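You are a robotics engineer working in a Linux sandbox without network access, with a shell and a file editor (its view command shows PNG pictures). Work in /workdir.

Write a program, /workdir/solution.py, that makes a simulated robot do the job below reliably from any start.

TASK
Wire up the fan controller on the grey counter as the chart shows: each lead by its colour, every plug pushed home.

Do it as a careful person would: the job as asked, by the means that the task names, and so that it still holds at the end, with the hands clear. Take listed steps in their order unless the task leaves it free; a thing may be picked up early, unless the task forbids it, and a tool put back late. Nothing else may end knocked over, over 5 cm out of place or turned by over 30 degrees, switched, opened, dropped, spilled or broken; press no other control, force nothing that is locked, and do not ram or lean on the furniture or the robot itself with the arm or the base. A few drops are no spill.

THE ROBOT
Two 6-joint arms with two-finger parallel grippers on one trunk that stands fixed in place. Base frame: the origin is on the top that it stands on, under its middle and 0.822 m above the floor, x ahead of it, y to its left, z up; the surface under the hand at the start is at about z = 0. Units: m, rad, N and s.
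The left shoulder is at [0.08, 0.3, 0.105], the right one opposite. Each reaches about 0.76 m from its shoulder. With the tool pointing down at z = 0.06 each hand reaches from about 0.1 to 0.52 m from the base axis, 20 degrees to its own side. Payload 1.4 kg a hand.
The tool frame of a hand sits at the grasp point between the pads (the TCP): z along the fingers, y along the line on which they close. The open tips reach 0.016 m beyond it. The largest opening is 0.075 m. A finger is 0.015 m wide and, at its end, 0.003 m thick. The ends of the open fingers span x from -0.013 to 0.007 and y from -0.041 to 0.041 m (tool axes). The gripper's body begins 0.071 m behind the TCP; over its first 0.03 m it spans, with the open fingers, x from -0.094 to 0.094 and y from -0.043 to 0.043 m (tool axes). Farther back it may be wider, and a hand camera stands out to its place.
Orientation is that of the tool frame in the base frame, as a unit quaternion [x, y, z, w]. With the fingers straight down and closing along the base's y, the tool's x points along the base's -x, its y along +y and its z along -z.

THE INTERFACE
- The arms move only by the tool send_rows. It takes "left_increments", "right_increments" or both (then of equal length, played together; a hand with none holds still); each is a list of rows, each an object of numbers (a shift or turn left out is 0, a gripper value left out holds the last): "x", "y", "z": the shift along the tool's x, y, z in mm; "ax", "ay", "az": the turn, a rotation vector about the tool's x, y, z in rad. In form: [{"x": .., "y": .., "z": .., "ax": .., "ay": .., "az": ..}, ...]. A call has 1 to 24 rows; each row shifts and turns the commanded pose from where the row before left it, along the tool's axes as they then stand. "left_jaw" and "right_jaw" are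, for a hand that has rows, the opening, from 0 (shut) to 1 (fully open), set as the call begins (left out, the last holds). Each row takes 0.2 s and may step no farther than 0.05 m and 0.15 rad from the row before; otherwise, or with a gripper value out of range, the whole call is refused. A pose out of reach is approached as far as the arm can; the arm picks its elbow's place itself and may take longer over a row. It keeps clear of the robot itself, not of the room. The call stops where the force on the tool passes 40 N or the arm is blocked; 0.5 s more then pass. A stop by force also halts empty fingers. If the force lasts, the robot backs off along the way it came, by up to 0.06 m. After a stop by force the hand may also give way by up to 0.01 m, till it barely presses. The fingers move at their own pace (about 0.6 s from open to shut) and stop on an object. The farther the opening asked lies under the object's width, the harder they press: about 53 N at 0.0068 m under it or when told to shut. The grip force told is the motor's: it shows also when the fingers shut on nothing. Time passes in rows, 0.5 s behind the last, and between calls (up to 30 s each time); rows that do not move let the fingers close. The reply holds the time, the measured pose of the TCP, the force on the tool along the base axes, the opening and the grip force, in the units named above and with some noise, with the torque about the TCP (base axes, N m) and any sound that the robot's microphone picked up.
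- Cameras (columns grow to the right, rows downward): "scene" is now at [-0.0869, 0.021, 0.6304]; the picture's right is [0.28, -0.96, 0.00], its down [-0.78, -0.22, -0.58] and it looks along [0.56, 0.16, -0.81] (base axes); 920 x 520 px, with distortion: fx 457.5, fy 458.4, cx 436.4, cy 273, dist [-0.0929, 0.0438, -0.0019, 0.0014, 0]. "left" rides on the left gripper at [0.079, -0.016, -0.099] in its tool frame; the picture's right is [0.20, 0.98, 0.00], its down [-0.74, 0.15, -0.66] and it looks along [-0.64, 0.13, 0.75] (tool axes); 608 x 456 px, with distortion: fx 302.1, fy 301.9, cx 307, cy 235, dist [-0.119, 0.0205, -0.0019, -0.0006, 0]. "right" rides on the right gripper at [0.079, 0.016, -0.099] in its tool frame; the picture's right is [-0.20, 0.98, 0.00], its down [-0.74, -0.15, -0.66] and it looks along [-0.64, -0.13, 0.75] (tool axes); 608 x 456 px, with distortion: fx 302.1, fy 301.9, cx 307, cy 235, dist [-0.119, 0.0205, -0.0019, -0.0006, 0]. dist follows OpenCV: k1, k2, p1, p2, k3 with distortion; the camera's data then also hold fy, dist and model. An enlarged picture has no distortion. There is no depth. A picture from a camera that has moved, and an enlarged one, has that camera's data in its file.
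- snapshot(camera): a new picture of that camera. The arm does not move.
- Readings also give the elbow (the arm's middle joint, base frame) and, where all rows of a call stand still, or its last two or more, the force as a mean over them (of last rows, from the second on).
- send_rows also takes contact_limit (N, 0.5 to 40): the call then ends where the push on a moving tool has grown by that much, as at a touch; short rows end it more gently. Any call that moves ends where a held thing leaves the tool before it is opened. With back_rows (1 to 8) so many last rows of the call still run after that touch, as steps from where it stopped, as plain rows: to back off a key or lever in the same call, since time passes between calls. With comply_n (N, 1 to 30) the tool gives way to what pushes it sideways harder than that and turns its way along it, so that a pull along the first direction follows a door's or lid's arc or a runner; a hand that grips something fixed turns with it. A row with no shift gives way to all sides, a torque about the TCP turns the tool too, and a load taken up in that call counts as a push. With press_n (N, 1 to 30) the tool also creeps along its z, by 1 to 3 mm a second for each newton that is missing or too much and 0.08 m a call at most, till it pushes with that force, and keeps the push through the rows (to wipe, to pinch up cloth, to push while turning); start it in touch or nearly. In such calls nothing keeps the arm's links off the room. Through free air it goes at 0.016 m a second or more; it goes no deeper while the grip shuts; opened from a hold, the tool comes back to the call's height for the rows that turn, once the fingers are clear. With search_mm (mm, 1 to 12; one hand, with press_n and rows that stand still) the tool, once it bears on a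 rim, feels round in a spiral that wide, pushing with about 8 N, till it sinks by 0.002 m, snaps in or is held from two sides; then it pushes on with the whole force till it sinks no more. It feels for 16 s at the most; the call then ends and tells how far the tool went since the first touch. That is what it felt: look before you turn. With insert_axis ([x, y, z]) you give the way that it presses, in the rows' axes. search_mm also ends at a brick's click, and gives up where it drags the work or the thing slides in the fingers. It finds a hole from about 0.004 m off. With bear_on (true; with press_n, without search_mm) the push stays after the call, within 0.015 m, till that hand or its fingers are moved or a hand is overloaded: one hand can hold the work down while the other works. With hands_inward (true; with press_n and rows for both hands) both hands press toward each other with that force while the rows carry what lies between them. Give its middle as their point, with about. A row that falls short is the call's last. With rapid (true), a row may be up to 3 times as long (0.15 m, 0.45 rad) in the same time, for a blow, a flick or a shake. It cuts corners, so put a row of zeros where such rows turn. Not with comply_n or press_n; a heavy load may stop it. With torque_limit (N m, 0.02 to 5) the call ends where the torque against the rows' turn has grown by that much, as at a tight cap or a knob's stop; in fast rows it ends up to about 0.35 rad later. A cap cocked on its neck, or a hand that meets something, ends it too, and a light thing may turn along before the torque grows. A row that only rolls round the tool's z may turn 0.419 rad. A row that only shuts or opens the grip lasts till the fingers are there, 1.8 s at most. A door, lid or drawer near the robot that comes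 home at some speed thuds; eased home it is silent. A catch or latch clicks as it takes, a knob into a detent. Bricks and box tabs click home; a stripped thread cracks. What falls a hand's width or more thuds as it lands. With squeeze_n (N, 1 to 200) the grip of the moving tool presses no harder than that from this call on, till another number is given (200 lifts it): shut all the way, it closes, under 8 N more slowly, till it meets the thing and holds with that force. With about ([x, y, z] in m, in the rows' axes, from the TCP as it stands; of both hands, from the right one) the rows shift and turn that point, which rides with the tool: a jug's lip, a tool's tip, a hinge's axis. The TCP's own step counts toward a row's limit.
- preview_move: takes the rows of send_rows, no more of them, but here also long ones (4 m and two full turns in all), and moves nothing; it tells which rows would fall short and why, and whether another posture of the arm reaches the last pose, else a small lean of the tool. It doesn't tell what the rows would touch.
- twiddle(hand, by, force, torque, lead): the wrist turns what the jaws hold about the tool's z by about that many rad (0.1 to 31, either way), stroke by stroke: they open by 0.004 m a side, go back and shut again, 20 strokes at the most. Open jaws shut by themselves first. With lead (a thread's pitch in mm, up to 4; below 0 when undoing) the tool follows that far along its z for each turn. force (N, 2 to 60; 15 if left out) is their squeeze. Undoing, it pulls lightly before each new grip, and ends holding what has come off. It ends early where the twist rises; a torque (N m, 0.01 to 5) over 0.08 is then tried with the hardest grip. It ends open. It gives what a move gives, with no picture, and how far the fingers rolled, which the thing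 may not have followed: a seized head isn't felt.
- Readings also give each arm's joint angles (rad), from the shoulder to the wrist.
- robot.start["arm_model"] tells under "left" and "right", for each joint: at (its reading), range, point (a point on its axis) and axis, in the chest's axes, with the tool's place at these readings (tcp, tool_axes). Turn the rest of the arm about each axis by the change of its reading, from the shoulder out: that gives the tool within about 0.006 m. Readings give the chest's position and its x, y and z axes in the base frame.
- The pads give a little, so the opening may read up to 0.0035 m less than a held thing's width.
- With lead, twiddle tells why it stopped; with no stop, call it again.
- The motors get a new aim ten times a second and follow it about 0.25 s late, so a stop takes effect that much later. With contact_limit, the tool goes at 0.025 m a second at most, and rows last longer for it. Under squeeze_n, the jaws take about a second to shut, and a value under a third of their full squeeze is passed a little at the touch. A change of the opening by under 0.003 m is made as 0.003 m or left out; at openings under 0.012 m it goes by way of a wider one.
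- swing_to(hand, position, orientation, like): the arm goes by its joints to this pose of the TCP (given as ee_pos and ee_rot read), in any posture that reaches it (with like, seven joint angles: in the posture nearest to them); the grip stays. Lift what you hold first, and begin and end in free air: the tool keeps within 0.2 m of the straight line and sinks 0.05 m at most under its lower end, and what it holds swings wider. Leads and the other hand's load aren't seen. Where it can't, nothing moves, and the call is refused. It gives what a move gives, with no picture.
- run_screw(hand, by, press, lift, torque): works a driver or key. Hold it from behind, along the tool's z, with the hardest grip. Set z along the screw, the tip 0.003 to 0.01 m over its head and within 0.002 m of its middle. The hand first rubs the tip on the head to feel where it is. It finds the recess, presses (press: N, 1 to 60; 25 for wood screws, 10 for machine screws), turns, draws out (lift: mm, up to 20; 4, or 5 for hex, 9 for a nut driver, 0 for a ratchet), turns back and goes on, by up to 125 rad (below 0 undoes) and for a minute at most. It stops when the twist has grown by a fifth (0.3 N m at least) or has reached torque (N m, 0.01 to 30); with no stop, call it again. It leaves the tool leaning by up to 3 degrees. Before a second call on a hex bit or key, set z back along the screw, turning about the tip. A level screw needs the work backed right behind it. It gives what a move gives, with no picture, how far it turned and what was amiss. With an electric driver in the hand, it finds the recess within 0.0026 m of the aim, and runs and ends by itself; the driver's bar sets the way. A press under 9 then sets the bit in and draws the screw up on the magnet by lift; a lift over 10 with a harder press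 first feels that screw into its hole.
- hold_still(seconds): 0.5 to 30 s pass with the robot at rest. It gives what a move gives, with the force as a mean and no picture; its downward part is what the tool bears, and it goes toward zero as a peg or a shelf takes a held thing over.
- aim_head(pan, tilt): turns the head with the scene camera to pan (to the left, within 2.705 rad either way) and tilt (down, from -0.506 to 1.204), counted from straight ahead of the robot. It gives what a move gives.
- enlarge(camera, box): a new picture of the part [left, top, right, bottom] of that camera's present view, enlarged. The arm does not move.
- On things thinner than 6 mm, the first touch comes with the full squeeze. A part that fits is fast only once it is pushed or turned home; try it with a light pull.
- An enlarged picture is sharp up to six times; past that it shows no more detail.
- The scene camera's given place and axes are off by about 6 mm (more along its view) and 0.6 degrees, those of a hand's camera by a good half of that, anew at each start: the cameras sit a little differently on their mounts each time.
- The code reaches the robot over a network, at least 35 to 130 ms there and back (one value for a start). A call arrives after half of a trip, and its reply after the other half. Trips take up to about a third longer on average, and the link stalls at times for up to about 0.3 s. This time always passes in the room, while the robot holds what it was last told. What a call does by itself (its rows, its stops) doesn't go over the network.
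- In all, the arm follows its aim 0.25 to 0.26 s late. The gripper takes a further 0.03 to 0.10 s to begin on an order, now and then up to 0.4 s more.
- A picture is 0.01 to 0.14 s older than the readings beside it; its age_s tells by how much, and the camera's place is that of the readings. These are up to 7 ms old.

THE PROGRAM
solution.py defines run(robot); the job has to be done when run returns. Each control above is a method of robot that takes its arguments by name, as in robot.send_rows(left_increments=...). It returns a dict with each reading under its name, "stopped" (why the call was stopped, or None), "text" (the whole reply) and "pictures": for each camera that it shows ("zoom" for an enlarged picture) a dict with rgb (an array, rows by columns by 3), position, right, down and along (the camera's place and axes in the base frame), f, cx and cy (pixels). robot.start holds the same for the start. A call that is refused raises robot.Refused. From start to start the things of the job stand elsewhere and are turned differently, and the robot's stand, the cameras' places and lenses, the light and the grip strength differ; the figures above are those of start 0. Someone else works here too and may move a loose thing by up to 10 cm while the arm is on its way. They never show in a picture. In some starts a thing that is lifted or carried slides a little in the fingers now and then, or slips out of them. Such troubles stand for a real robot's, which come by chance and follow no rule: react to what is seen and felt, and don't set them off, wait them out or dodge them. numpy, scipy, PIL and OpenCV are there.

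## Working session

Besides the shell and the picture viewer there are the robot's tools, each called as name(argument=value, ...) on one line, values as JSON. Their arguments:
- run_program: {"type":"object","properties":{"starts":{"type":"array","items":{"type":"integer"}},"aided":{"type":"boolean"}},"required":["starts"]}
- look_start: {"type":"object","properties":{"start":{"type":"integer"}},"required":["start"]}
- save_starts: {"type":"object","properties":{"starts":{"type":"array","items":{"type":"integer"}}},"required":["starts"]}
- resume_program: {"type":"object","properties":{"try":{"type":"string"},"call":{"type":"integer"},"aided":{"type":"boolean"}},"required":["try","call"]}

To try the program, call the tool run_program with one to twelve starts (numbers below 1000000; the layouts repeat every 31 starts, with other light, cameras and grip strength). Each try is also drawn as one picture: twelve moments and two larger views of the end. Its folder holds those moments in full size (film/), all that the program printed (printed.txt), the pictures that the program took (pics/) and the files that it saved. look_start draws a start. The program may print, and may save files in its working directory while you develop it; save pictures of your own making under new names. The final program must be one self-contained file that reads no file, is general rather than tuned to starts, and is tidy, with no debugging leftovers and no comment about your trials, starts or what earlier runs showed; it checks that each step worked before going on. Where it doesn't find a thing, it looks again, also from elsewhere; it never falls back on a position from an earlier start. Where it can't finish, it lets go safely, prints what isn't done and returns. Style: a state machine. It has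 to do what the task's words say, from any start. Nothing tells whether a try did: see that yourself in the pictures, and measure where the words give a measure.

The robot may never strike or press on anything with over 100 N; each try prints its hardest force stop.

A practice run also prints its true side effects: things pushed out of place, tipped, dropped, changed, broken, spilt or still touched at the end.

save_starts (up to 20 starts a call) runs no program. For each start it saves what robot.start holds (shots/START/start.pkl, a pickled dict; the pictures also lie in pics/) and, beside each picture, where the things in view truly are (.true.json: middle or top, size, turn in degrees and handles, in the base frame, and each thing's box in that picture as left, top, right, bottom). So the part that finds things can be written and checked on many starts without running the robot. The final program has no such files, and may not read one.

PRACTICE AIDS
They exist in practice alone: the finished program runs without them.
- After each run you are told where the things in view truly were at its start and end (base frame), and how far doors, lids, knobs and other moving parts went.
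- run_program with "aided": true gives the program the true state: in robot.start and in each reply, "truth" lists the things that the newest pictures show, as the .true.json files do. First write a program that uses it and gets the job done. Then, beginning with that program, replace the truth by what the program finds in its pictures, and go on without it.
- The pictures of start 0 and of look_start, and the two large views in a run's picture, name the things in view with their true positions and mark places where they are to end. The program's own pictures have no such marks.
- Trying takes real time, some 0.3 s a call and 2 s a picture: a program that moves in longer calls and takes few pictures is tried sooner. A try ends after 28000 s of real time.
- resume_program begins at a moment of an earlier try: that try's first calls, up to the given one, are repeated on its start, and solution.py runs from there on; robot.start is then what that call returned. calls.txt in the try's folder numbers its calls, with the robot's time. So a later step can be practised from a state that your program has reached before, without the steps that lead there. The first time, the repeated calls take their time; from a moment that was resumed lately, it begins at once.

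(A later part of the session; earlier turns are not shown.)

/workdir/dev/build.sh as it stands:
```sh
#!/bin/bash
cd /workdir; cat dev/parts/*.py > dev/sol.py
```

```bash
cd /workdir && cat solution.py && sh dev/build.sh && wc -l dev/sol.py && cat dev/parts/50_job.py
```

```text
import sys; sys.path.insert(0,'/workdir/dev')
import dbg,sol
sol.WIRING.insert(0,sol.WIRING.pop())
def run(robot): dbg.main(robot,shots=('release',),stop=lambda j,n:sum(j.attempts.values())>=6 and n=='survey')
1630 dev/sol.py


# --------------------------------------------------------------------------- the job

class Held:
    """A plug in the fingers (tool frame)."""

    def __init__(self, colour, pose, score):
        self.pose, self.score, self.angle = pose, score, pose[3]
        (self.front,), (self.axis,) = held_pose(pose[None])
        self.tip = self.front + PIN_LENGTH[colour] * self.axis
        self.pivot = self.front - (pose[0] + 0.004) * self.axis
        self.length = norm(self.tip - self.pivot)

    def standoff(self, lean):
        """How far the pivot is from a wall that the plug leans on: by its tip, its front or its side."""
        return max(along * np.sin(lean) + radius for along, radius in (
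            (self.length, 0.0018), (norm(self.front - self.pivot), CORNER_RADIUS), (OVER_WALL, CORNER_RADIUS)))


@dataclass
class Plan:
    """How a plug is to be taken, and where to lay it down if it cannot go straight to its socket."""
    cost: float
    plug: Plug
    grip: Grip
    rest: Plug = None


class Job:
    """The state machine: each state is a method that returns the next one."""

    def __init__(self, robot):
        self.robot = robot
        self.arms = {hand: Arm(robot, hand) for hand in SIDE}
        self.counter = Counter(robot)
        self.attempts = dict.fromkeys(PIN_LENGTH, 0)
        self.colour = self.socket = self.other_end = None
        self.plan = self.arm = self.held = self.fixture = self.ring = self.ring_radius = self.level = self.stroke = None
        self.seating, self.failures = {}, []
        self.turnings = self.approaches = self.jams = 0

    def run(self):
        state = self.prepare
        while state:
            try:
                state = state()
            except (Setback, self.robot.Refused) as trouble:
                print(f"{self.colour} lead, {self.socket}: {trouble}")
                state = self.recover

    # ---- moving about

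    def travel(self, place, axes, **options):
        """Takes the working arm to a pose, clear of everything that stands on the way."""
        arm = self.arm
        way = self.counter.route(arm.hand, arm.posture, arm.solve(place, axes))
        if not arm.follow(way[1:] if arm.parked else way, **options):
            raise Setback("the arm was stopped on its way")

    def park(self, arm):
        """Takes an arm out of the scene camera's sight."""
        if not arm.parked:
            arm.parked = arm.follow([at_height(arm.hand, arm.posture, max(arm.place[2], 0.24)), PARK[arm.hand]], step=0.045)
            arm.told = arm.place, arm.axes

    def use(self, arm):
        """Makes this the working arm, with the other one out of its way."""
        for other in self.arms.values():
            if other is not arm:
                self.park(other)
        self.arm = arm

    # ---- planning

    def awkwardness(self, plug, grip):
        """What it costs to work at a plug with this grip; infinite where the hand cannot get there."""
        place, axes = plug.grasp(grip)
        for shift in (-0.05 * axes[:, 2], 0.04 * UP, 0):
            if (joints := inverse(grip.hand, place + shift, axes, 0.07)) is None:
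                return np.inf
        room = self.counter.clearance(place, axes)
        if room < -0.008:
            return np.inf
        cramped = 1.2 * ramp(room, 0.008, -0.002) + 70 * max(-room, 0) + 0.8 * ramp(joints[2], 2.45, 2.65)
        return cramped + 2.4 * abs(grip.roll) + self.counter.intrusion(place, axes)

    def insertions(self, hand, tilts, margin):
        """Cost, heading and tilt of the ways for this arm to work at the present socket, the best first."""
        socket, options = self.counter.socket(self.socket), []
        home = bearing(shoulder(hand) - socket)
        for turn, tilt in product(np.linspace(-0.8, 0.8, 9), tilts):
            axes = tool_axes(home + turn, -tilt)
            place = socket + REACH * UP - axes @ PINCH
            room = min(self.counter.clearance(place + 0.01 * UP, axes), 0.02)
            if room > margin / 2 and inverse(hand, place + 0.02 * UP - margin * direction(home), axes, 0.1) is not None:
                intrusion = self.counter.intrusion(place, axes, self.socket)
                options.append((0.01 * abs(turn) + 0.06 * tilt + 0.06 * intrusion - room, home + turn, tilt))
        return sorted(options)

    def least_angle(self, hand):
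        """The least angle between fingers and plug with which this arm can work at the present socket."""
        return min(tilt for _, _, tilt in self.insertions(hand, INSERT_TILTS, 0.012))

    def wall(self, hand, angle):
        """The best case wall for standing up a plug held at that angle: a point of its edge, the way in, two tool tilts."""
        counter, options = self.counter, []
        socket, least = counter.socket(self.socket), max(self.least_angle(hand) - 0.03, INSERT_TILTS[2])
        for (edge, normal), last, skew in product(counter.walls(), (least, least + 0.1, least + 0.2), (0, 0.3, -0.3)):
            inward, first = direction(bearing(normal) + skew), max(min(angle - EASY_LEAN, STEEPEST_TILT), last)
            height = OVER_WALL - 0.033 * (1 - np.cos(angle - first))
            poses = [(edge + up * UP - back * inward - axes @ PINCH, axes) for up, back, tilt in (
                (0.06, 0.02, first), (0.033 * np.cos(angle - first), 0, first), (height, 0.05, first),
                (height, 0.02, first), (OVER_WALL, 0, last)) for axes in [tool_axes(bearing(inward), -tilt)]]
            tether = norm(edge - counter.socket(self.other_end)) if self.other_end in counter.seated else 0
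            if tether > TETHER or angle - first > GREATEST_LEAN or any(inverse(hand, *pose, 0.08) is None for pose in poses):
                continue
            room = min(counter.clearance(place + 0.004 * UP, axes, 0.012) for place, axes in poses)
            if room > 0.004:
                detour = norm(edge - self.arms[hand].place) + 2 * norm(edge - socket) + 2 * norm(edge - shoulder(hand))
                risk = (2 * abs(skew) + 0.3 * ramp(tether, TETHER - 0.07, TETHER) + ramp(room, 0.011, 0.004)
                        + counter.intrusion(*poses[3]) + 0.5 * counter.intrusion(*poses[3], self.socket))
                options.append((detour + risk + 1.5 * last, edge, inward, first, last))
        return min(options, key=lambda option: option[0])[1:] if options else None

    def seating_grips(self):
        """The cost of each hand and angle of grip from which a plug can be brought into the present socket."""
        grips, socket = {}, self.counter.socket(self.socket)
        for hand in SIDE:
            if ways := self.insertions(hand, INSERT_TILTS, 0.012):
                crossing = ramp(self.counter.arch_distance(np.linspace(socket, shoulder(hand), 30)).min(), 0.045, 0.035)
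                grips |= {(hand, angle): 5 * ways[0][0] + crossing + 0.3 * angle
                          for angle in PICK_ANGLES if self.wall(hand, angle)}
        least = min(grips.values(), default=0)
        return {grip: 0.2 + cost - least for grip, cost in grips.items() if cost < least + 0.35}

    def spots(self):
        """Places on the open counter that the present lead can reach, and a measure of the clutter there."""
        counter = self.counter
        grid = lattice(np.arange(0.10, 0.50, 0.025), np.arange(-0.35, 0.58, 0.025), [0.006])
        blocks = np.vstack([CASES, TABS, BACKDROP])
        free = (block_distance(counter.to_panel(grid), blocks) > 0.035) & (block_distance(grid, ROBOT_FEET) > 0.04)
        free &= counter.in_sight(grid)
        if self.other_end in counter.seated:
            free &= norm(grid - counter.socket(self.other_end), axis=1) < TETHER - 0.08
        return grid[free], counter.clutter([colour for colour in PIN_LENGTH if colour != self.colour])

    def resting_poses(self, plug):
        """Cost and pose of the ways for a plug to lie, the cheapest first, and how far its cable will turn it back."""
        spots, clutter = self.spots()
        trailing = spots - plug.centre + 0.07 * direction(plug.heading)
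        haul = norm(spots - plug.centre, axis=1) + 0.2 * ramp(norm(trailing, axis=1), 0.07, 0)
        options = []
        for heading in np.radians(np.arange(0, 360, 15)):
            axis, strains = direction(heading), wrap(bearing(trailing.T) - heading)
            crowding = np.max([ramp(clutter(spots + along * axis), 0.02, 0.008)
                               for along in (0.02, 0, -0.02, -0.04)], axis=0)
            costs = haul + 0.08 * abs(strains) + 0.03 * abs(wrap(heading - plug.heading)) + 0.15 * crowding
            options += [(cost, Plug(spot, axis), 0.6 * strain) for cost, spot, strain in zip(costs, spots, strains)]
        return sorted(options, key=lambda option: option[0])

    def ready(self, plug):
        """Whether a hand can easily take a plug that lies like this and seat it."""
        return any(self.awkwardness(plug, Grip(hand, np.pi / 2 - angle)) < 0.05 for hand, angle in list(self.seating)[::-1])

    def lay_plan(self, plug, grip, poses):
        """The cheapest way to lay a plug, held in this grip, where it can be taken for seating; None if there is none."""
        for share in (1, 0):
            for cost, rest, spring in poses:
                turns = np.linspace(min(share * spring, 0) - 0.3, max(share * spring, 0) + 0.3, 4)
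                if self.awkwardness(rest, replace(grip, roll=0)) < 0.05 and all(
                        self.ready(Plug(rest.centre, direction(rest.heading + turn))) for turn in turns):
                    return Plan(1.1 - 0.3 * share + cost, plug, grip, rest)
        return None

    def plans(self, plug):
        """Ways to get this plug into a hand that can seat it; what has failed at this place costs more."""
        def effort(grip):
            return self.awkwardness(plug, grip) + sum(
                0.15 + 0.25 * (grip.hand == other.hand and grip.flipped == other.flipped) + 0.3 * (grip == other)
                for centre, other in self.failures if norm(centre - plug.centre) < 0.015)

        found = [Plan(cost + effort(grip := Grip(hand, tilt, roll)), plug, grip)
                 for (hand, angle), cost in self.seating.items() for roll in PICK_ROLLS
                 if abs(tilt := np.pi / 2 - plug.dip - angle) < 0.6]
        if all(plan.cost > 0.9 for plan in found):
            poses = self.resting_poses(plug)
            for hand, flipped in product(SIDE, (False, True)):
                grip = min((Grip(hand, tilt, roll, flipped) for tilt in np.radians([0, 15, -15, 30, -30])
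                            for roll in PICK_ROLLS), key=effort)
                if effort(grip) < np.inf and (plan := self.lay_plan(plug, grip, poses)):
                    found.append(replace(plan, cost=plan.cost + effort(grip)))
        return [plan for plan in found if plan.cost < np.inf]

    def lookout(self, point):
        """The arm and posture whose camera looks at this point from near and along the rows, high over the leads."""
        options = []
        for arm, turn, tilt, back, aside in product(self.arms.values(), np.linspace(-1.8, 1.8, 9), np.linspace(-0.6, 0.9, 5),
                                                    np.arange(-0.1, 0.4, 0.05), np.linspace(-0.12, 0.12, 5)):
            place = point + [-back, aside, LOOKOUT_HEIGHT]
            axes = tool_axes(bearing(shoulder(arm.hand) - place) + turn, tilt)
            if (joints := inverse(arm.hand, place, axes, 0.05)) is not None:
                sight = point - place - axes @ arm.lens.origin
                off_middle = norm(arm.lens.axes @ axes.T @ unit(sight) - [0, -0.15, 1])
                crowding = ramp(self.counter.clearance(place, axes), 0.04, 0.02) + ramp(joints[2], 2.3, 2.6)
                options.append((norm(sight[:2]) + abs(sight[0]) + max(off_middle, 0.2) + crowding, arm, joints))
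        return min(options, key=lambda option: option[0])[1:]

    def failed_at(self, plug):
        """How often a plug was tried for at this place."""
        return sum(norm(centre - plug.centre) < 0.015 for centre, _ in self.failures)

    def choose(self, plugs):
        """Decides which of these plugs to take, and how; the state that takes it, or None."""
        plans = [plan for plug in plugs for plan in self.plans(plug)]
        if not plans:
            return None
        self.plan = min(plans, key=lambda plan: plan.cost - 6 * min(plan.plug.score, 0.8))
        self.use(self.arms[self.plan.grip.hand])
        self.held, self.turnings, self.approaches = None, 0, 0
        return self.pick

    # ---- looking with the hand camera

    def sight_plug(self, expected, width, *ranges):
        """The loose plug that is expected; it is sought within these ranges of place, heading and depth in turn."""
        view = self.arm.look_at(expected.centre, width)
        mask, found = view.colour_map(self.colour, self.arm.grey, True), []
        for reach, turn, depth in ranges:
            found.append(Plug(*fit_loose_plug(view, mask, self.colour, expected.centre, expected.axis, reach, turn, depth)))
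            if found[-1].score > 0.82:
                break
        return max(found, key=lambda plug: plug.score)

    def sight_held(self, usual, doubt, width=180):
        """Fits the plug in the fingers in a close picture, which it returns."""
        arm = self.arm
        if not arm.holds_plug():
            raise Setback("the plug has left the fingers")
        view = arm.look(held_pose(usual[None] - [0.004, 0, 0, 0, 0, 0])[0][0], width)
        mask = view.colour_map(self.colour, arm.grey, True)
        fit = fit_held_plug(view, mask, self.colour, usual, doubt)
        if fit[1] < (self.held.score - 0.12 if self.held else 0.8):
            other = fit_held_plug(view, mask, self.colour, usual, DOUBT_SLIPPED)
            fit = other if other[1] > max(fit[1] + 0.12, 0.72) else fit
        if fit[1] > 0.55:
            self.held = Held(self.colour, *fit)
        elif doubt is not DOUBT_FIRM:
            raise Setback("the plug is not properly in the fingers")
        return view

    def sight_socket(self, doubt, width=180):
        """Fits the held plug and the socket's ring, whose face also tells the true vertical; False if the ring is hidden."""
        view = self.sight_held(self.held.pose, DOUBT_FIRM, width)
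        arm, held = self.arm, self.held
        hidden = np.zeros(view.rgb.shape[:2], np.uint8)
        corners = np.hstack(ridge_points(view, held.front[None], held.axis[None], held.pose[5:], (0, BODY)))[0]
        cv2.fillConvexPoly(hidden, cv2.convexHull(corners.astype(np.int32)), 1)
        ring, up, score = fit_ring(arm.in_base(view, self.axes), self.ring, self.ring_radius, doubt,
                                   cv2.dilate(hidden, np.ones((7, 7))) > 0, arm.grey)
< truncated lines 267-275 >
...adius

    @property
    def axes(self):
        """The tool's true axes."""
        return self.level @ self.arm.axes

    @property
    def camera(self):
        return self.arm.place + self.axes @ self.arm.lens.origin

    @property
    def to_hole(self):
        """The way from the pin's tip to the middle of the socket's face."""
        return self.ring - self.arm.place - self.axes @ self.held.tip

    @property
    def depth(self):
        return self.to_hole[2]

    @property
    def miss(self):
        return norm(self.to_hole[:2])

    @property
    def sunk(self):
        """How deep the pin looks to be in the hole and how far beside it, whatever their distances from the camera."""
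        axis, sight = self.axes @ self.held.axis, self.ring - self.camera
        along, _, aside = np.linalg.solve(np.column_stack([axis, sight, unit(np.cross(axis, sight))]), self.to_hole)
        return -along, abs(aside)

    @property
    def way_in(self):
        """Straight down; after a jam a little to and fro in the one direction that the camera judges less well."""
        return unit(0.07 * (0, 0, 1, -1)[self.jams % 4] * direction(bearing(self.axes[:, 0])) - UP)

    @property
    def lean(self):
        """How far the pin points from its way in."""
        return norm(self.axes @ self.held.axis - self.way_in)

    # ---- states

    def prepare(self):
        for arm in self.arms.values():
            arm.calibrate()
            self.park(arm)
        for pan, tilt in ((0.28, 0.98), (0.2, 0.9), (0.36, 1.04)):
            self.counter.aim(pan, tilt)
            if self.counter.find_devices():
                return self.survey
        print("Not done: the controller and its devices were not found.")
        return None

    def survey(self):
        """Sees which plugs are in their sockets, chooses the next empty one and finds a plug for it."""
        counter = self.counter
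        for arm in self.arms.values():
            self.park(arm)
        counter.photograph()
        for name in [name for name in counter.seated if counter.emptiness(name) > 1.7]:
            print(f"The plug in {name} has come out.")
            del counter.seated[name]
        empty = [(colour, socket, other) for colour, *ends in WIRING for socket, other in (ends, ends[::-1])
                 if socket not in counter.seated and self.attempts[colour] < 20]
        if not empty:
            return self.finish
        self.colour, self.socket, self.other_end = min(empty, key=lambda entry: self.attempts[entry[0]] // 14)
        self.attempts[self.colour] += 1
        self.seating = self.seating_grips()
        plugs = counter.loose_plugs(self.colour, counter.view, counter.colour_map(self.colour), counter.grey)
        return self.choose([plug for plug in plugs if self.failed_at(plug) < 4]) or self.search

    def search(self):
        """Looks for the plug with the hand cameras, from above and behind the cases."""
        counter = self.counter
        stations = counter.to_base([(0.11, 0.17, 0), (0.11, 0, 0), (0.11, -0.24, 0), (-0.1, 0.22, 0), (-0.1, -0.15, 0)])
        for station in sorted(stations, key=lambda station: norm(station - counter.socket(self.socket))):
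            arm, posture = self.lookout(station)
            self.use(arm)
            if not arm.follow([at_height(arm.hand, arm.posture, LOOKOUT_HEIGHT + 0.02), posture]):
                raise Setback("the arm was stopped on its way")
            view = arm.look_round()
            grey = arm.grey * np.median(view.rgb) / arm.grey.mean()
            if state := self.choose(counter.loose_plugs(self.colour, view, view.colour_map(self.colour, grey), grey)):
                return state
        self.attempts[self.colour] += 3
        raise Setback("no plug is seen where a hand can take it")

    def pick(self):
        """Comes down over the plug in steps, looking each time, and takes it near its rear end."""
        arm, planned, grip = self.arm, self.plan.plug, self.plan.grip
        expected = Plug(arm.own_place(planned.centre), planned.axis)
        place, axes = expected.grasp(grip)
        self.travel(place - 0.05 * axes[:, 2], axes, opening=PICK_OPENING)
        plug = self.sight_plug(expected, 400, (0.024, 0.6, 0.005), (0.06, np.pi, 0.01))
        shift = plug.centre - expected.centre
        found = Plug(planned.centre + shift * (norm(shift) > 0.018), plug.axis)
        awkward = self.awkwardness(found, grip) > self.awkwardness(planned, grip) + 0.3
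        if plug.score > 0.63 and planned.score < 1 and (awkward or plug.axis @ planned.axis < 0.95):
            if state := self.choose([found]):
                return state
        self.failures.append((planned.centre, grip))
        for height, width in ((0.022, 220), (0.012, 200), (0.012, 200), (0.012, 200)):
            if plug.score < 0.63:
                raise Setback("the plug is not where it was")
            place, axes = plug.grasp(grip)
            above = arm.told[0] + (place - arm.place) * [1, 1, 0], axes @ arm.axes.T @ arm.told[1]
            if not arm.play([above, (above[0] + (place[2] + height - arm.place[2]) * UP, above[1])], 0.012,
                            rest=1, opening=PICK_OPENING):
                raise Setback("the hand cannot get to the plug")
            if height < 0.02:
                arm.lower(place - 0.004 * UP)
            seen = self.sight_plug(plug, width, (0.012, 0.3, 0.003), (0.025, 0.6, 0.008))
            plug = seen if seen.score > 0.6 or height > 0.02 else plug
            if height < 0.02:
                error = plug.grasp(grip)[0] - arm.place
                if error[2] > -0.0035 and abs(error @ plug.axis) < 0.0035 and norm(error[:2]) < 0.006:
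                    break
                if -0.013 < error[2] < -0.0035:
                    arm.grip(2 * PICK_OPENING)  # wipes aside what lies under a finger
                arm.shift(0.014 * UP)
        else:
            raise Setback("the fingers do not get down round the plug")
        arm.grip(0, squeeze_n=FIRM_GRIP)
        if not arm.holds_plug():
            raise Setback("the fingers missed the plug")
        if norm(offset := plug.centre - planned.centre) < 0.03:
            arm.offsets.append((planned.centre, offset))
        arm.rise(0.04)
        if self.plan.rest:
            return self.lay_down
        self.sight_held(np.array([REACH - 0.001, -0.004, 0, np.pi / 2 - grip.tilt - plug.dip, 0, 0]), DOUBT_TAKEN)
        return self.stand

    def lay_down(self):
        """Puts the plug where a hand can take it for seating."""
        arm, plan = self.arm, self.plan
        place, axes = plan.rest.grasp(replace(plan.grip, roll=0))
        place = arm.own_place(place)
        self.travel(place + 0.04 * UP, axes)
        arm.lower(place)
        arm.grip(PICK_OPENING)
        arm.rise(0.05)
        return self.survey

    def stand(self):
        """Unless the plug stands upright enough in the fingers, feels for a case's top with it and dips it by the wall."""
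        arm, held = self.arm, self.held
        if not (0.010 < held.pose[0] < 0.027 and abs(held.pose[1] + 0.003) < 0.009):
            raise Setback("the plug sits badly in the fingers")
        if held.angle < min(self.least_angle(arm.hand) + 0.35 + 0.07 * self.turnings, STEEPEST_TILT + 0.04):
            return self.carry
        self.turnings += 1
        self.fixture = self.wall(arm.hand, held.angle)
        if self.turnings > 4 or not self.fixture:
            raise Setback("the plug cannot be stood up in the fingers")
        edge, inward, tilt, _ = self.fixture
        axes, spot = tool_axes(bearing(inward), -tilt), arm.own_place(edge) + 0.014 * inward
        self.travel(spot + 0.035 * UP - axes @ held.tip, axes)
        arm.steer(held.tip, spot + 0.014 * UP, step=0.008)
        if not arm.lower(arm.place - 0.03 * UP):
            spot[2] = arm.where(held.tip)[2] + 0.001
        arm.shift(0.012 * UP)
        arm.steer(held.tip, spot + 0.008 * UP - 0.034 * inward, step=0.008)
        arm.steer(held.tip, spot + (OVER_WALL - held.length) * UP - 0.034 * inward, step=0.006)
        self.fixture = spot[2], *self.fixture[1:]
        return self.swing

    def swing(self):
        """Leads the hand over the plug's tip in a light grip, so that the wall swings the plug upright."""
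        arm, held = self.arm, self.held
        top, inward, first, last = self.fixture
        for count in range(8):
            before = arm.where(held.tip)
            arm.shift(0.007 * inward + np.clip(top + OVER_WALL - held.length - before[2], -0.003, 0.003) * UP,
                      step=0.004, rest=1)
            if count and (arm.where(held.tip) - before) @ inward < 0.003:
                break
        start, lean = arm.where(held.pivot), np.arcsin(arm.axes @ held.axis @ inward)
        wall = start + held.standoff(lean) * inward + (top + OVER_WALL - held.length - start[2]) * UP
        arm.shift(-0.005 * inward, step=0.004)
        arm.grip(0, squeeze_n=LIGHT_GRIP)
        for done, part in ((0, 0.3), (0.3, 0.55), (0.55, 0.75), (0.75, 0.9), (0.9, 1), (1, 1)):
            turn = Rotation.from_rotvec((part - done) * (first - last) * np.cross(inward, UP)).as_matrix()
            left = lean * (1 - part)
            arm.steer(held.pivot, wall - held.standoff(left) * inward + held.length * np.cos(left) * UP, turn, 0.003)
        arm.grip(0, squeeze_n=FIRM_GRIP)
        arm.shift(-0.012 * inward)
        arm.rise(0.035)
        self.sight_held(held.pose + [0.002, -0.002, 0, last + 0.1 - held.angle, 0, 0], DOUBT_TAKEN)
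        return self.stand

    def carry(self):
        """Brings the plug over its socket."""
        arm, socket = self.arm, self.counter.socket(self.socket)
        self.ring, self.ring_radius, self.level = arm.own_place(socket), RING_RADIUS, np.eye(3)
        self.jams = 0
        ways = self.insertions(arm.hand, [self.held.angle], 0)
        if not ways:
            raise Setback("the socket is out of reach with this grip")
        axes = tool_axes(ways[0][1], -self.held.angle)
        self.travel(self.ring + 0.03 * UP - axes @ self.held.tip, axes)
        arm.settle(-0.012 * UP)
        if not self.sight_socket(RING_SOUGHT, 330):
            raise Setback("the socket is not seen under the plug")
        self.sight_held(self.held.pose, DOUBT_TAKEN / 2)
        arm.offsets.append((socket, self.ring - socket))
        return self.aim

    def aim(self):
        """Brings the pin's tip over the hole and sets the plug straight; corrections shrink where the arm overshoots."""
        arm, gain, last = self.arm, 1.0, np.zeros(3)
        self.approaches += 1
        if self.approaches > 10:
            raise Setback("the plug does not go in")
        for count in range(8):
            if self.held.angle > STEEPEST_TILT + 0.1:
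                return self.stand
            if self.held.angle < INSERT_TILTS[0] - 0.15:
                raise Setback("the plug has folded in the fingers")
            straight = self.lean < 0.025 + 0.004 * count
            if count and straight and self.miss < 0.0007 + 0.0001 * count and -0.007 < self.depth < -0.001:
                break
            turn = np.eye(3) if straight else turn_between(self.axes @ self.held.axis, self.way_in)
            error = self.to_hole + 0.004 * UP
            if error @ last < -0.3 * (last @ last):
                gain = max(0.6 * gain, 0.4)
            swing = (np.eye(3) - turn) @ self.axes @ self.held.tip
            arm.settle(gain * error + swing, turn)
            if not self.sight_socket(RING_KNOWN if count or self.approaches > 1 else RING_NEARED):
                return self.carry
            last = error
        return self.enter

    def enter(self):
        """Lowers the pin into the hole; one that rests on the rim looks sunk too, but sinks no deeper under a push."""
        stroke = self.stroke = Stroke(self.arm, self.held.tip, -self.depth)
        stroke.advance(5, TOUCH_FORCE)
        seen = self.sight_socket(RING_KNOWN)
        before, aside = self.sunk
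        if not seen or before > -0.001 and aside < 0.0013:
            stroke.advance(4, max(ENTRY_FORCE, stroke.force + 3))
            seen &= self.sight_socket(RING_KNOWN)
            sunk, aside = self.sunk
            if not seen or stroke.snapped or aside < 0.0015 and sunk > np.clip(before + 0.001, 0.002, 0.005):
                return self.push
        if stroke.touched and self.lean < 0.1:
            self.gauge_ring()
        return self.withdraw

    def push(self):
        """Pushes the plug home: till it has snapped in, or its body is down on the ring, and it stands firm."""
        stroke = self.stroke
        for _ in range(6):
            firm = stroke.advance(3, GREATEST_FORCE)
            if firm and (stroke.snapped or self.sight_socket(RING_KNOWN)
                         and self.sunk[0] > PIN_LENGTH[self.colour] - 0.0008 and self.sunk[1] < 0.001):
                self.counter.seated[self.socket] = self.colour
                return self.release
            if firm or not stroke.snapped and self.sight_socket(RING_KNOWN) and self.lean > 0.14:
                break
        self.jams += 1
        return self.withdraw

    def withdraw(self):
        """Lifts the pin off the socket; after a jam, high enough for a fresh look at the whole plug."""
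        arm, stroke = self.arm, self.stroke
        jammed = self.sunk[0] > 0.004 or self.lean > 0.1
        for rise in (0.014, 0.024) if jammed else (0.001, 0.008, 0.014):
            arm.play([(stroke.start + rise * UP, stroke.axes)], 0.003, rest=2)
            if self.sight_socket(*(RING_SOUGHT, 280) if jammed else (RING_KNOWN,)) and self.depth < -0.002:
                break
        if jammed:
            self.sight_held(self.held.pose, DOUBT_TAKEN)
        return self.aim

    def release(self):
        arm = self.arm
        self.stroke.ease()
        arm.grip(PICK_OPENING)
        arm.shift(-0.08 * arm.axes[:, 2], step=0.01, contact_limit=5)
        return self.survey

    def recover(self):
        """Lifts the hand clear; a plug that it still holds goes back on the open counter."""
        arm, plan = self.arm, self.plan
        if not arm or arm.parked:
            return self.survey
        if arm.holds_plug() and not plan.rest:
            arm.grip(0, squeeze_n=FIRM_GRIP)
            arm.rise(0.04, 0.005)
            here = Plug(arm.place * [1, 1, 0], direction(bearing(arm.axes[:, 0])))
            self.plan = self.lay_plan(here, Grip(arm.hand, 0.55), self.resting_poses(here))
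            if self.plan:
                return self.lay_down
        arm.grip(PICK_OPENING, squeeze_n=FIRM_GRIP)
        arm.rise(0.04)
        return self.survey

    def finish(self):
        for arm in self.arms.values():
            self.park(arm)
        missing = [socket for socket in SOCKETS if socket not in self.counter.seated]
        print("Not done: no plug is home in " + ", ".join(missing) if missing else "All twelve plugs are home.")
        return None


def run(robot):
    Job(robot).run()
```

run_program(starts=[4,1,2])

```text
start 4: the program ran to its end; ended at 496 s after 375 calls; force stops 0; side effects: none; picture: runs/045_start4/film.png
truly, at the start (base frame, m): yellow lead middle [0.448, 0.578, 0.002]; yellow plug middle [0.375, 0.466, 0.006], turned 156.0 degrees; yellow plug middle [0.415, 0.448, 0.006], turned -24.0 degrees; green lead middle [0.13, -0.005, 0.002]; green plug middle [0.117, 0.128, 0.006], turned 176.0 degrees; green plug middle [0.161, 0.125, 0.006], turned -4.0 degrees; white lead middle [0.416, -0.151, 0.002]; white plug middle [0.402, -0.019, 0.006], turned 177.0 degrees; white plug middle [0.446, -0.021, 0.006], turned -3.0 degrees; blue lead middle [0.185, 0.512, 0.002]; blue plug middle [0.157, 0.383, 0.006], turned 177.0 degrees; blue plug middle [0.201, 0.382, 0.006], turned 177.0 degrees; red lead middle [0.269, 0.232, 0.002]; red plug middle [0.221, 0.114, 0.006], turned 159.0 degrees; red plug middle [0.262, 0.099, 0.006], turned 158.0 degrees; orange lead middle [0.336, -0.144, 0.002]
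truly, at the end (base frame, m): yellow lead middle [0.448, 0.578, 0.002]; yellow plug middle [0.375, 0.466, 0.006], turned 156.0 degrees; yellow plug middle [0.415, 0.448, 0.006], turned -24.0 degrees; green lead middle [0.13, -0.005, 0.002]; green plug middle [0.117, 0.128, 0.006], turned 176.0 degrees; green plug middle [0.161, 0.125, 0.006], turned -4.0 degrees; white lead middle [0.418, -0.15, 0.002]; white plug middle [0.404, -0.017, 0.006], turned -4.0 degrees; white plug middle [0.446, -0.022, 0.006], turned 0.0 degrees; blue lead middle [0.185, 0.512, 0.002]; blue plug middle [0.157, 0.383, 0.006], turned 177.0 degrees; blue plug middle [0.201, 0.382, 0.006], turned 177.0 degrees; red lead middle [0.477, 0.101, 0.064]; red plug middle [0.52, 0.038, 0.054], turned -124.0 degrees; red plug middle [0.337, 0.13, 0.054], turned -146.0 degrees; orange lead middle [0.551, -0.126, 0.08]
orange lead, grill LIGHT: the plug is not where it was
red lead, controller POWER: the plug has left the fingers
dev stop
calls 375 time 495.8

start 1: the program ran to its end; ended at 374 s after 272 calls; force stops 0; side effects: none; picture: runs/045_start1/film.png
truly, at the start (base frame, m): yellow lead middle [0.324, 0.489, 0.002]; yellow plug middle [0.358, 0.359, 0.006], turned -156.0 degrees; yellow plug middle [0.398, 0.377, 0.006], turned 24.0 degrees; green lead middle [0.182, -0.105, 0.002]; green plug middle [0.132, 0.019, 0.006], turned -167.0 degrees; green plug middle [0.175, 0.028, 0.006], turned 12.0 degrees; white lead middle [0.356, -0.216, 0.002]; white plug middle [0.406, -0.092, 0.006], turned 149.0 degrees; white plug middle [0.444, -0.115, 0.006], turned -31.0 degrees; blue lead middle [0.198, 0.488, 0.002]; blue plug middle [0.229, 0.36,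 0.006], turned -176.0 degrees; red lead middle [0.262, 0.132, 0.002]; red plug middle [0.219, 0.01, 0.006], turned 164.0 degrees; red plug middle [0.262, -0.001, 0.006], turned 163.0 degrees; orange lead middle [0.276, -0.212, 0.002]; orange plug middle [0.293, -0.082, 0.006], turned 163.0 degrees
truly, at the end (base frame, m): yellow lead middle [0.324, 0.489, 0.002]; yellow plug middle [0.358, 0.359, 0.006], turned -156.0 degrees; yellow plug middle [0.398, 0.377, 0.006], turned 24.0 degrees; green lead middle [0.182, -0.105, 0.002]; green plug middle [0.132, 0.019, 0.006], turned -167.0 degrees; green plug middle [0.175, 0.028, 0.006], turned 12.0 degrees; white lead middle [0.356, -0.216, 0.002]; white plug middle [0.406, -0.092, 0.006], turned 149.0 degrees; white plug middle [0.444, -0.115, 0.006], turned -32.0 degrees; blue lead middle [0.198, 0.488, 0.002]; blue plug middle [0.185, 0.357, 0.006], turned -176.0 degrees; blue plug middle [0.229, 0.36, 0.006], turned -176.0 degrees; red lead middle [0.262, 0.132, 0.002]; red plug middle [0.219, 0.01, 0.006], turned 164.0 degrees; red plug middle [0.262, -0.001, 0.006], turned 163.0 degrees; orange lead middle [0.569, -0.04, 0.036]
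orange lead, battery LIGHT: the plug has left the fingers
dev stop
calls 272 time 373.9

start 2: the program ran to its end; ended at 819 s after 608 calls; force stops 0; side effects: none; picture: runs/045_start2/film.png
truly, at the start (base frame, m): yellow lead middle [0.354, 0.481, 0.002]; yellow plug middle [0.385, 0.352, 0.006], turned -157.0 degrees; yellow plug middle [0.425, 0.369, 0.006], turned 23.0 degrees; green lead middle [0.23, -0.13, 0.002]; green plug middle [0.227, 0.003, 0.006], turned 172.0 degrees; green plug middle [0.27, -0.003, 0.006], turned -8.0 degrees; white lead middle [0.375, -0.201, 0.004]; white plug middle [0.401, -0.07, 0.006], turned -37.0 degrees; white plug middle [0.441, -0.085, 0.006], turned -17.0 degrees; blue lead middle [0.204, 0.493, 0.002]; blue plug middle [0.192, 0.363, 0.006], turned -176.0 degrees; blue plug middle [0.236, 0.366, 0.006], turned -176.0 degrees; red lead middle [0.229, 0.216, 0.002]; red plug middle [0.178, 0.095, 0.006], turned 166.0 degrees; red plug middle [0.22, 0.085, 0.006], turned 131.0 degrees; orange lead middle [0.384, -0.181, 0.004]
truly, at the end (base frame, m): yellow lead middle [0.354, 0.481, 0.002]; yellow plug middle [0.385, 0.352, 0.006], turned -157.0 degrees; yellow plug middle [0.426, 0.369, 0.006], turned 24.0 degrees; green lead middle [0.23, -0.13, 0.002]; green plug middle [0.227, 0.003, 0.006], turned 172.0 degrees; green plug middle [0.27, -0.003, 0.006], turned -8.0 degrees; white lead middle [0.499, -0.067, 0.044]; white plug middle [0.4, 0.013, 0.008], turned -133.0 degrees; white plug middle [0.43, 0.03, 0.008], turned -161.0 degrees; blue lead middle [0.381, 0.249, 0.053]; blue plug middle [0.337, 0.13, 0.054], turned 172.0 degrees; blue plug middle [0.243, 0.337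, 0.006], turned -94.0 degrees; red lead middle [0.469, 0.027, 0.069]; red plug middle [0.519, -0.012, 0.054], turned 56.0 degrees; red plug middle [0.338, 0.08, 0.054], turned 162.0 degrees; orange lead middle [0.534, -0.1, 0.069]
orange lead, battery LIGHT: the plug cannot be stood up in the fingers
dev stop
calls 608 time 818.4
```

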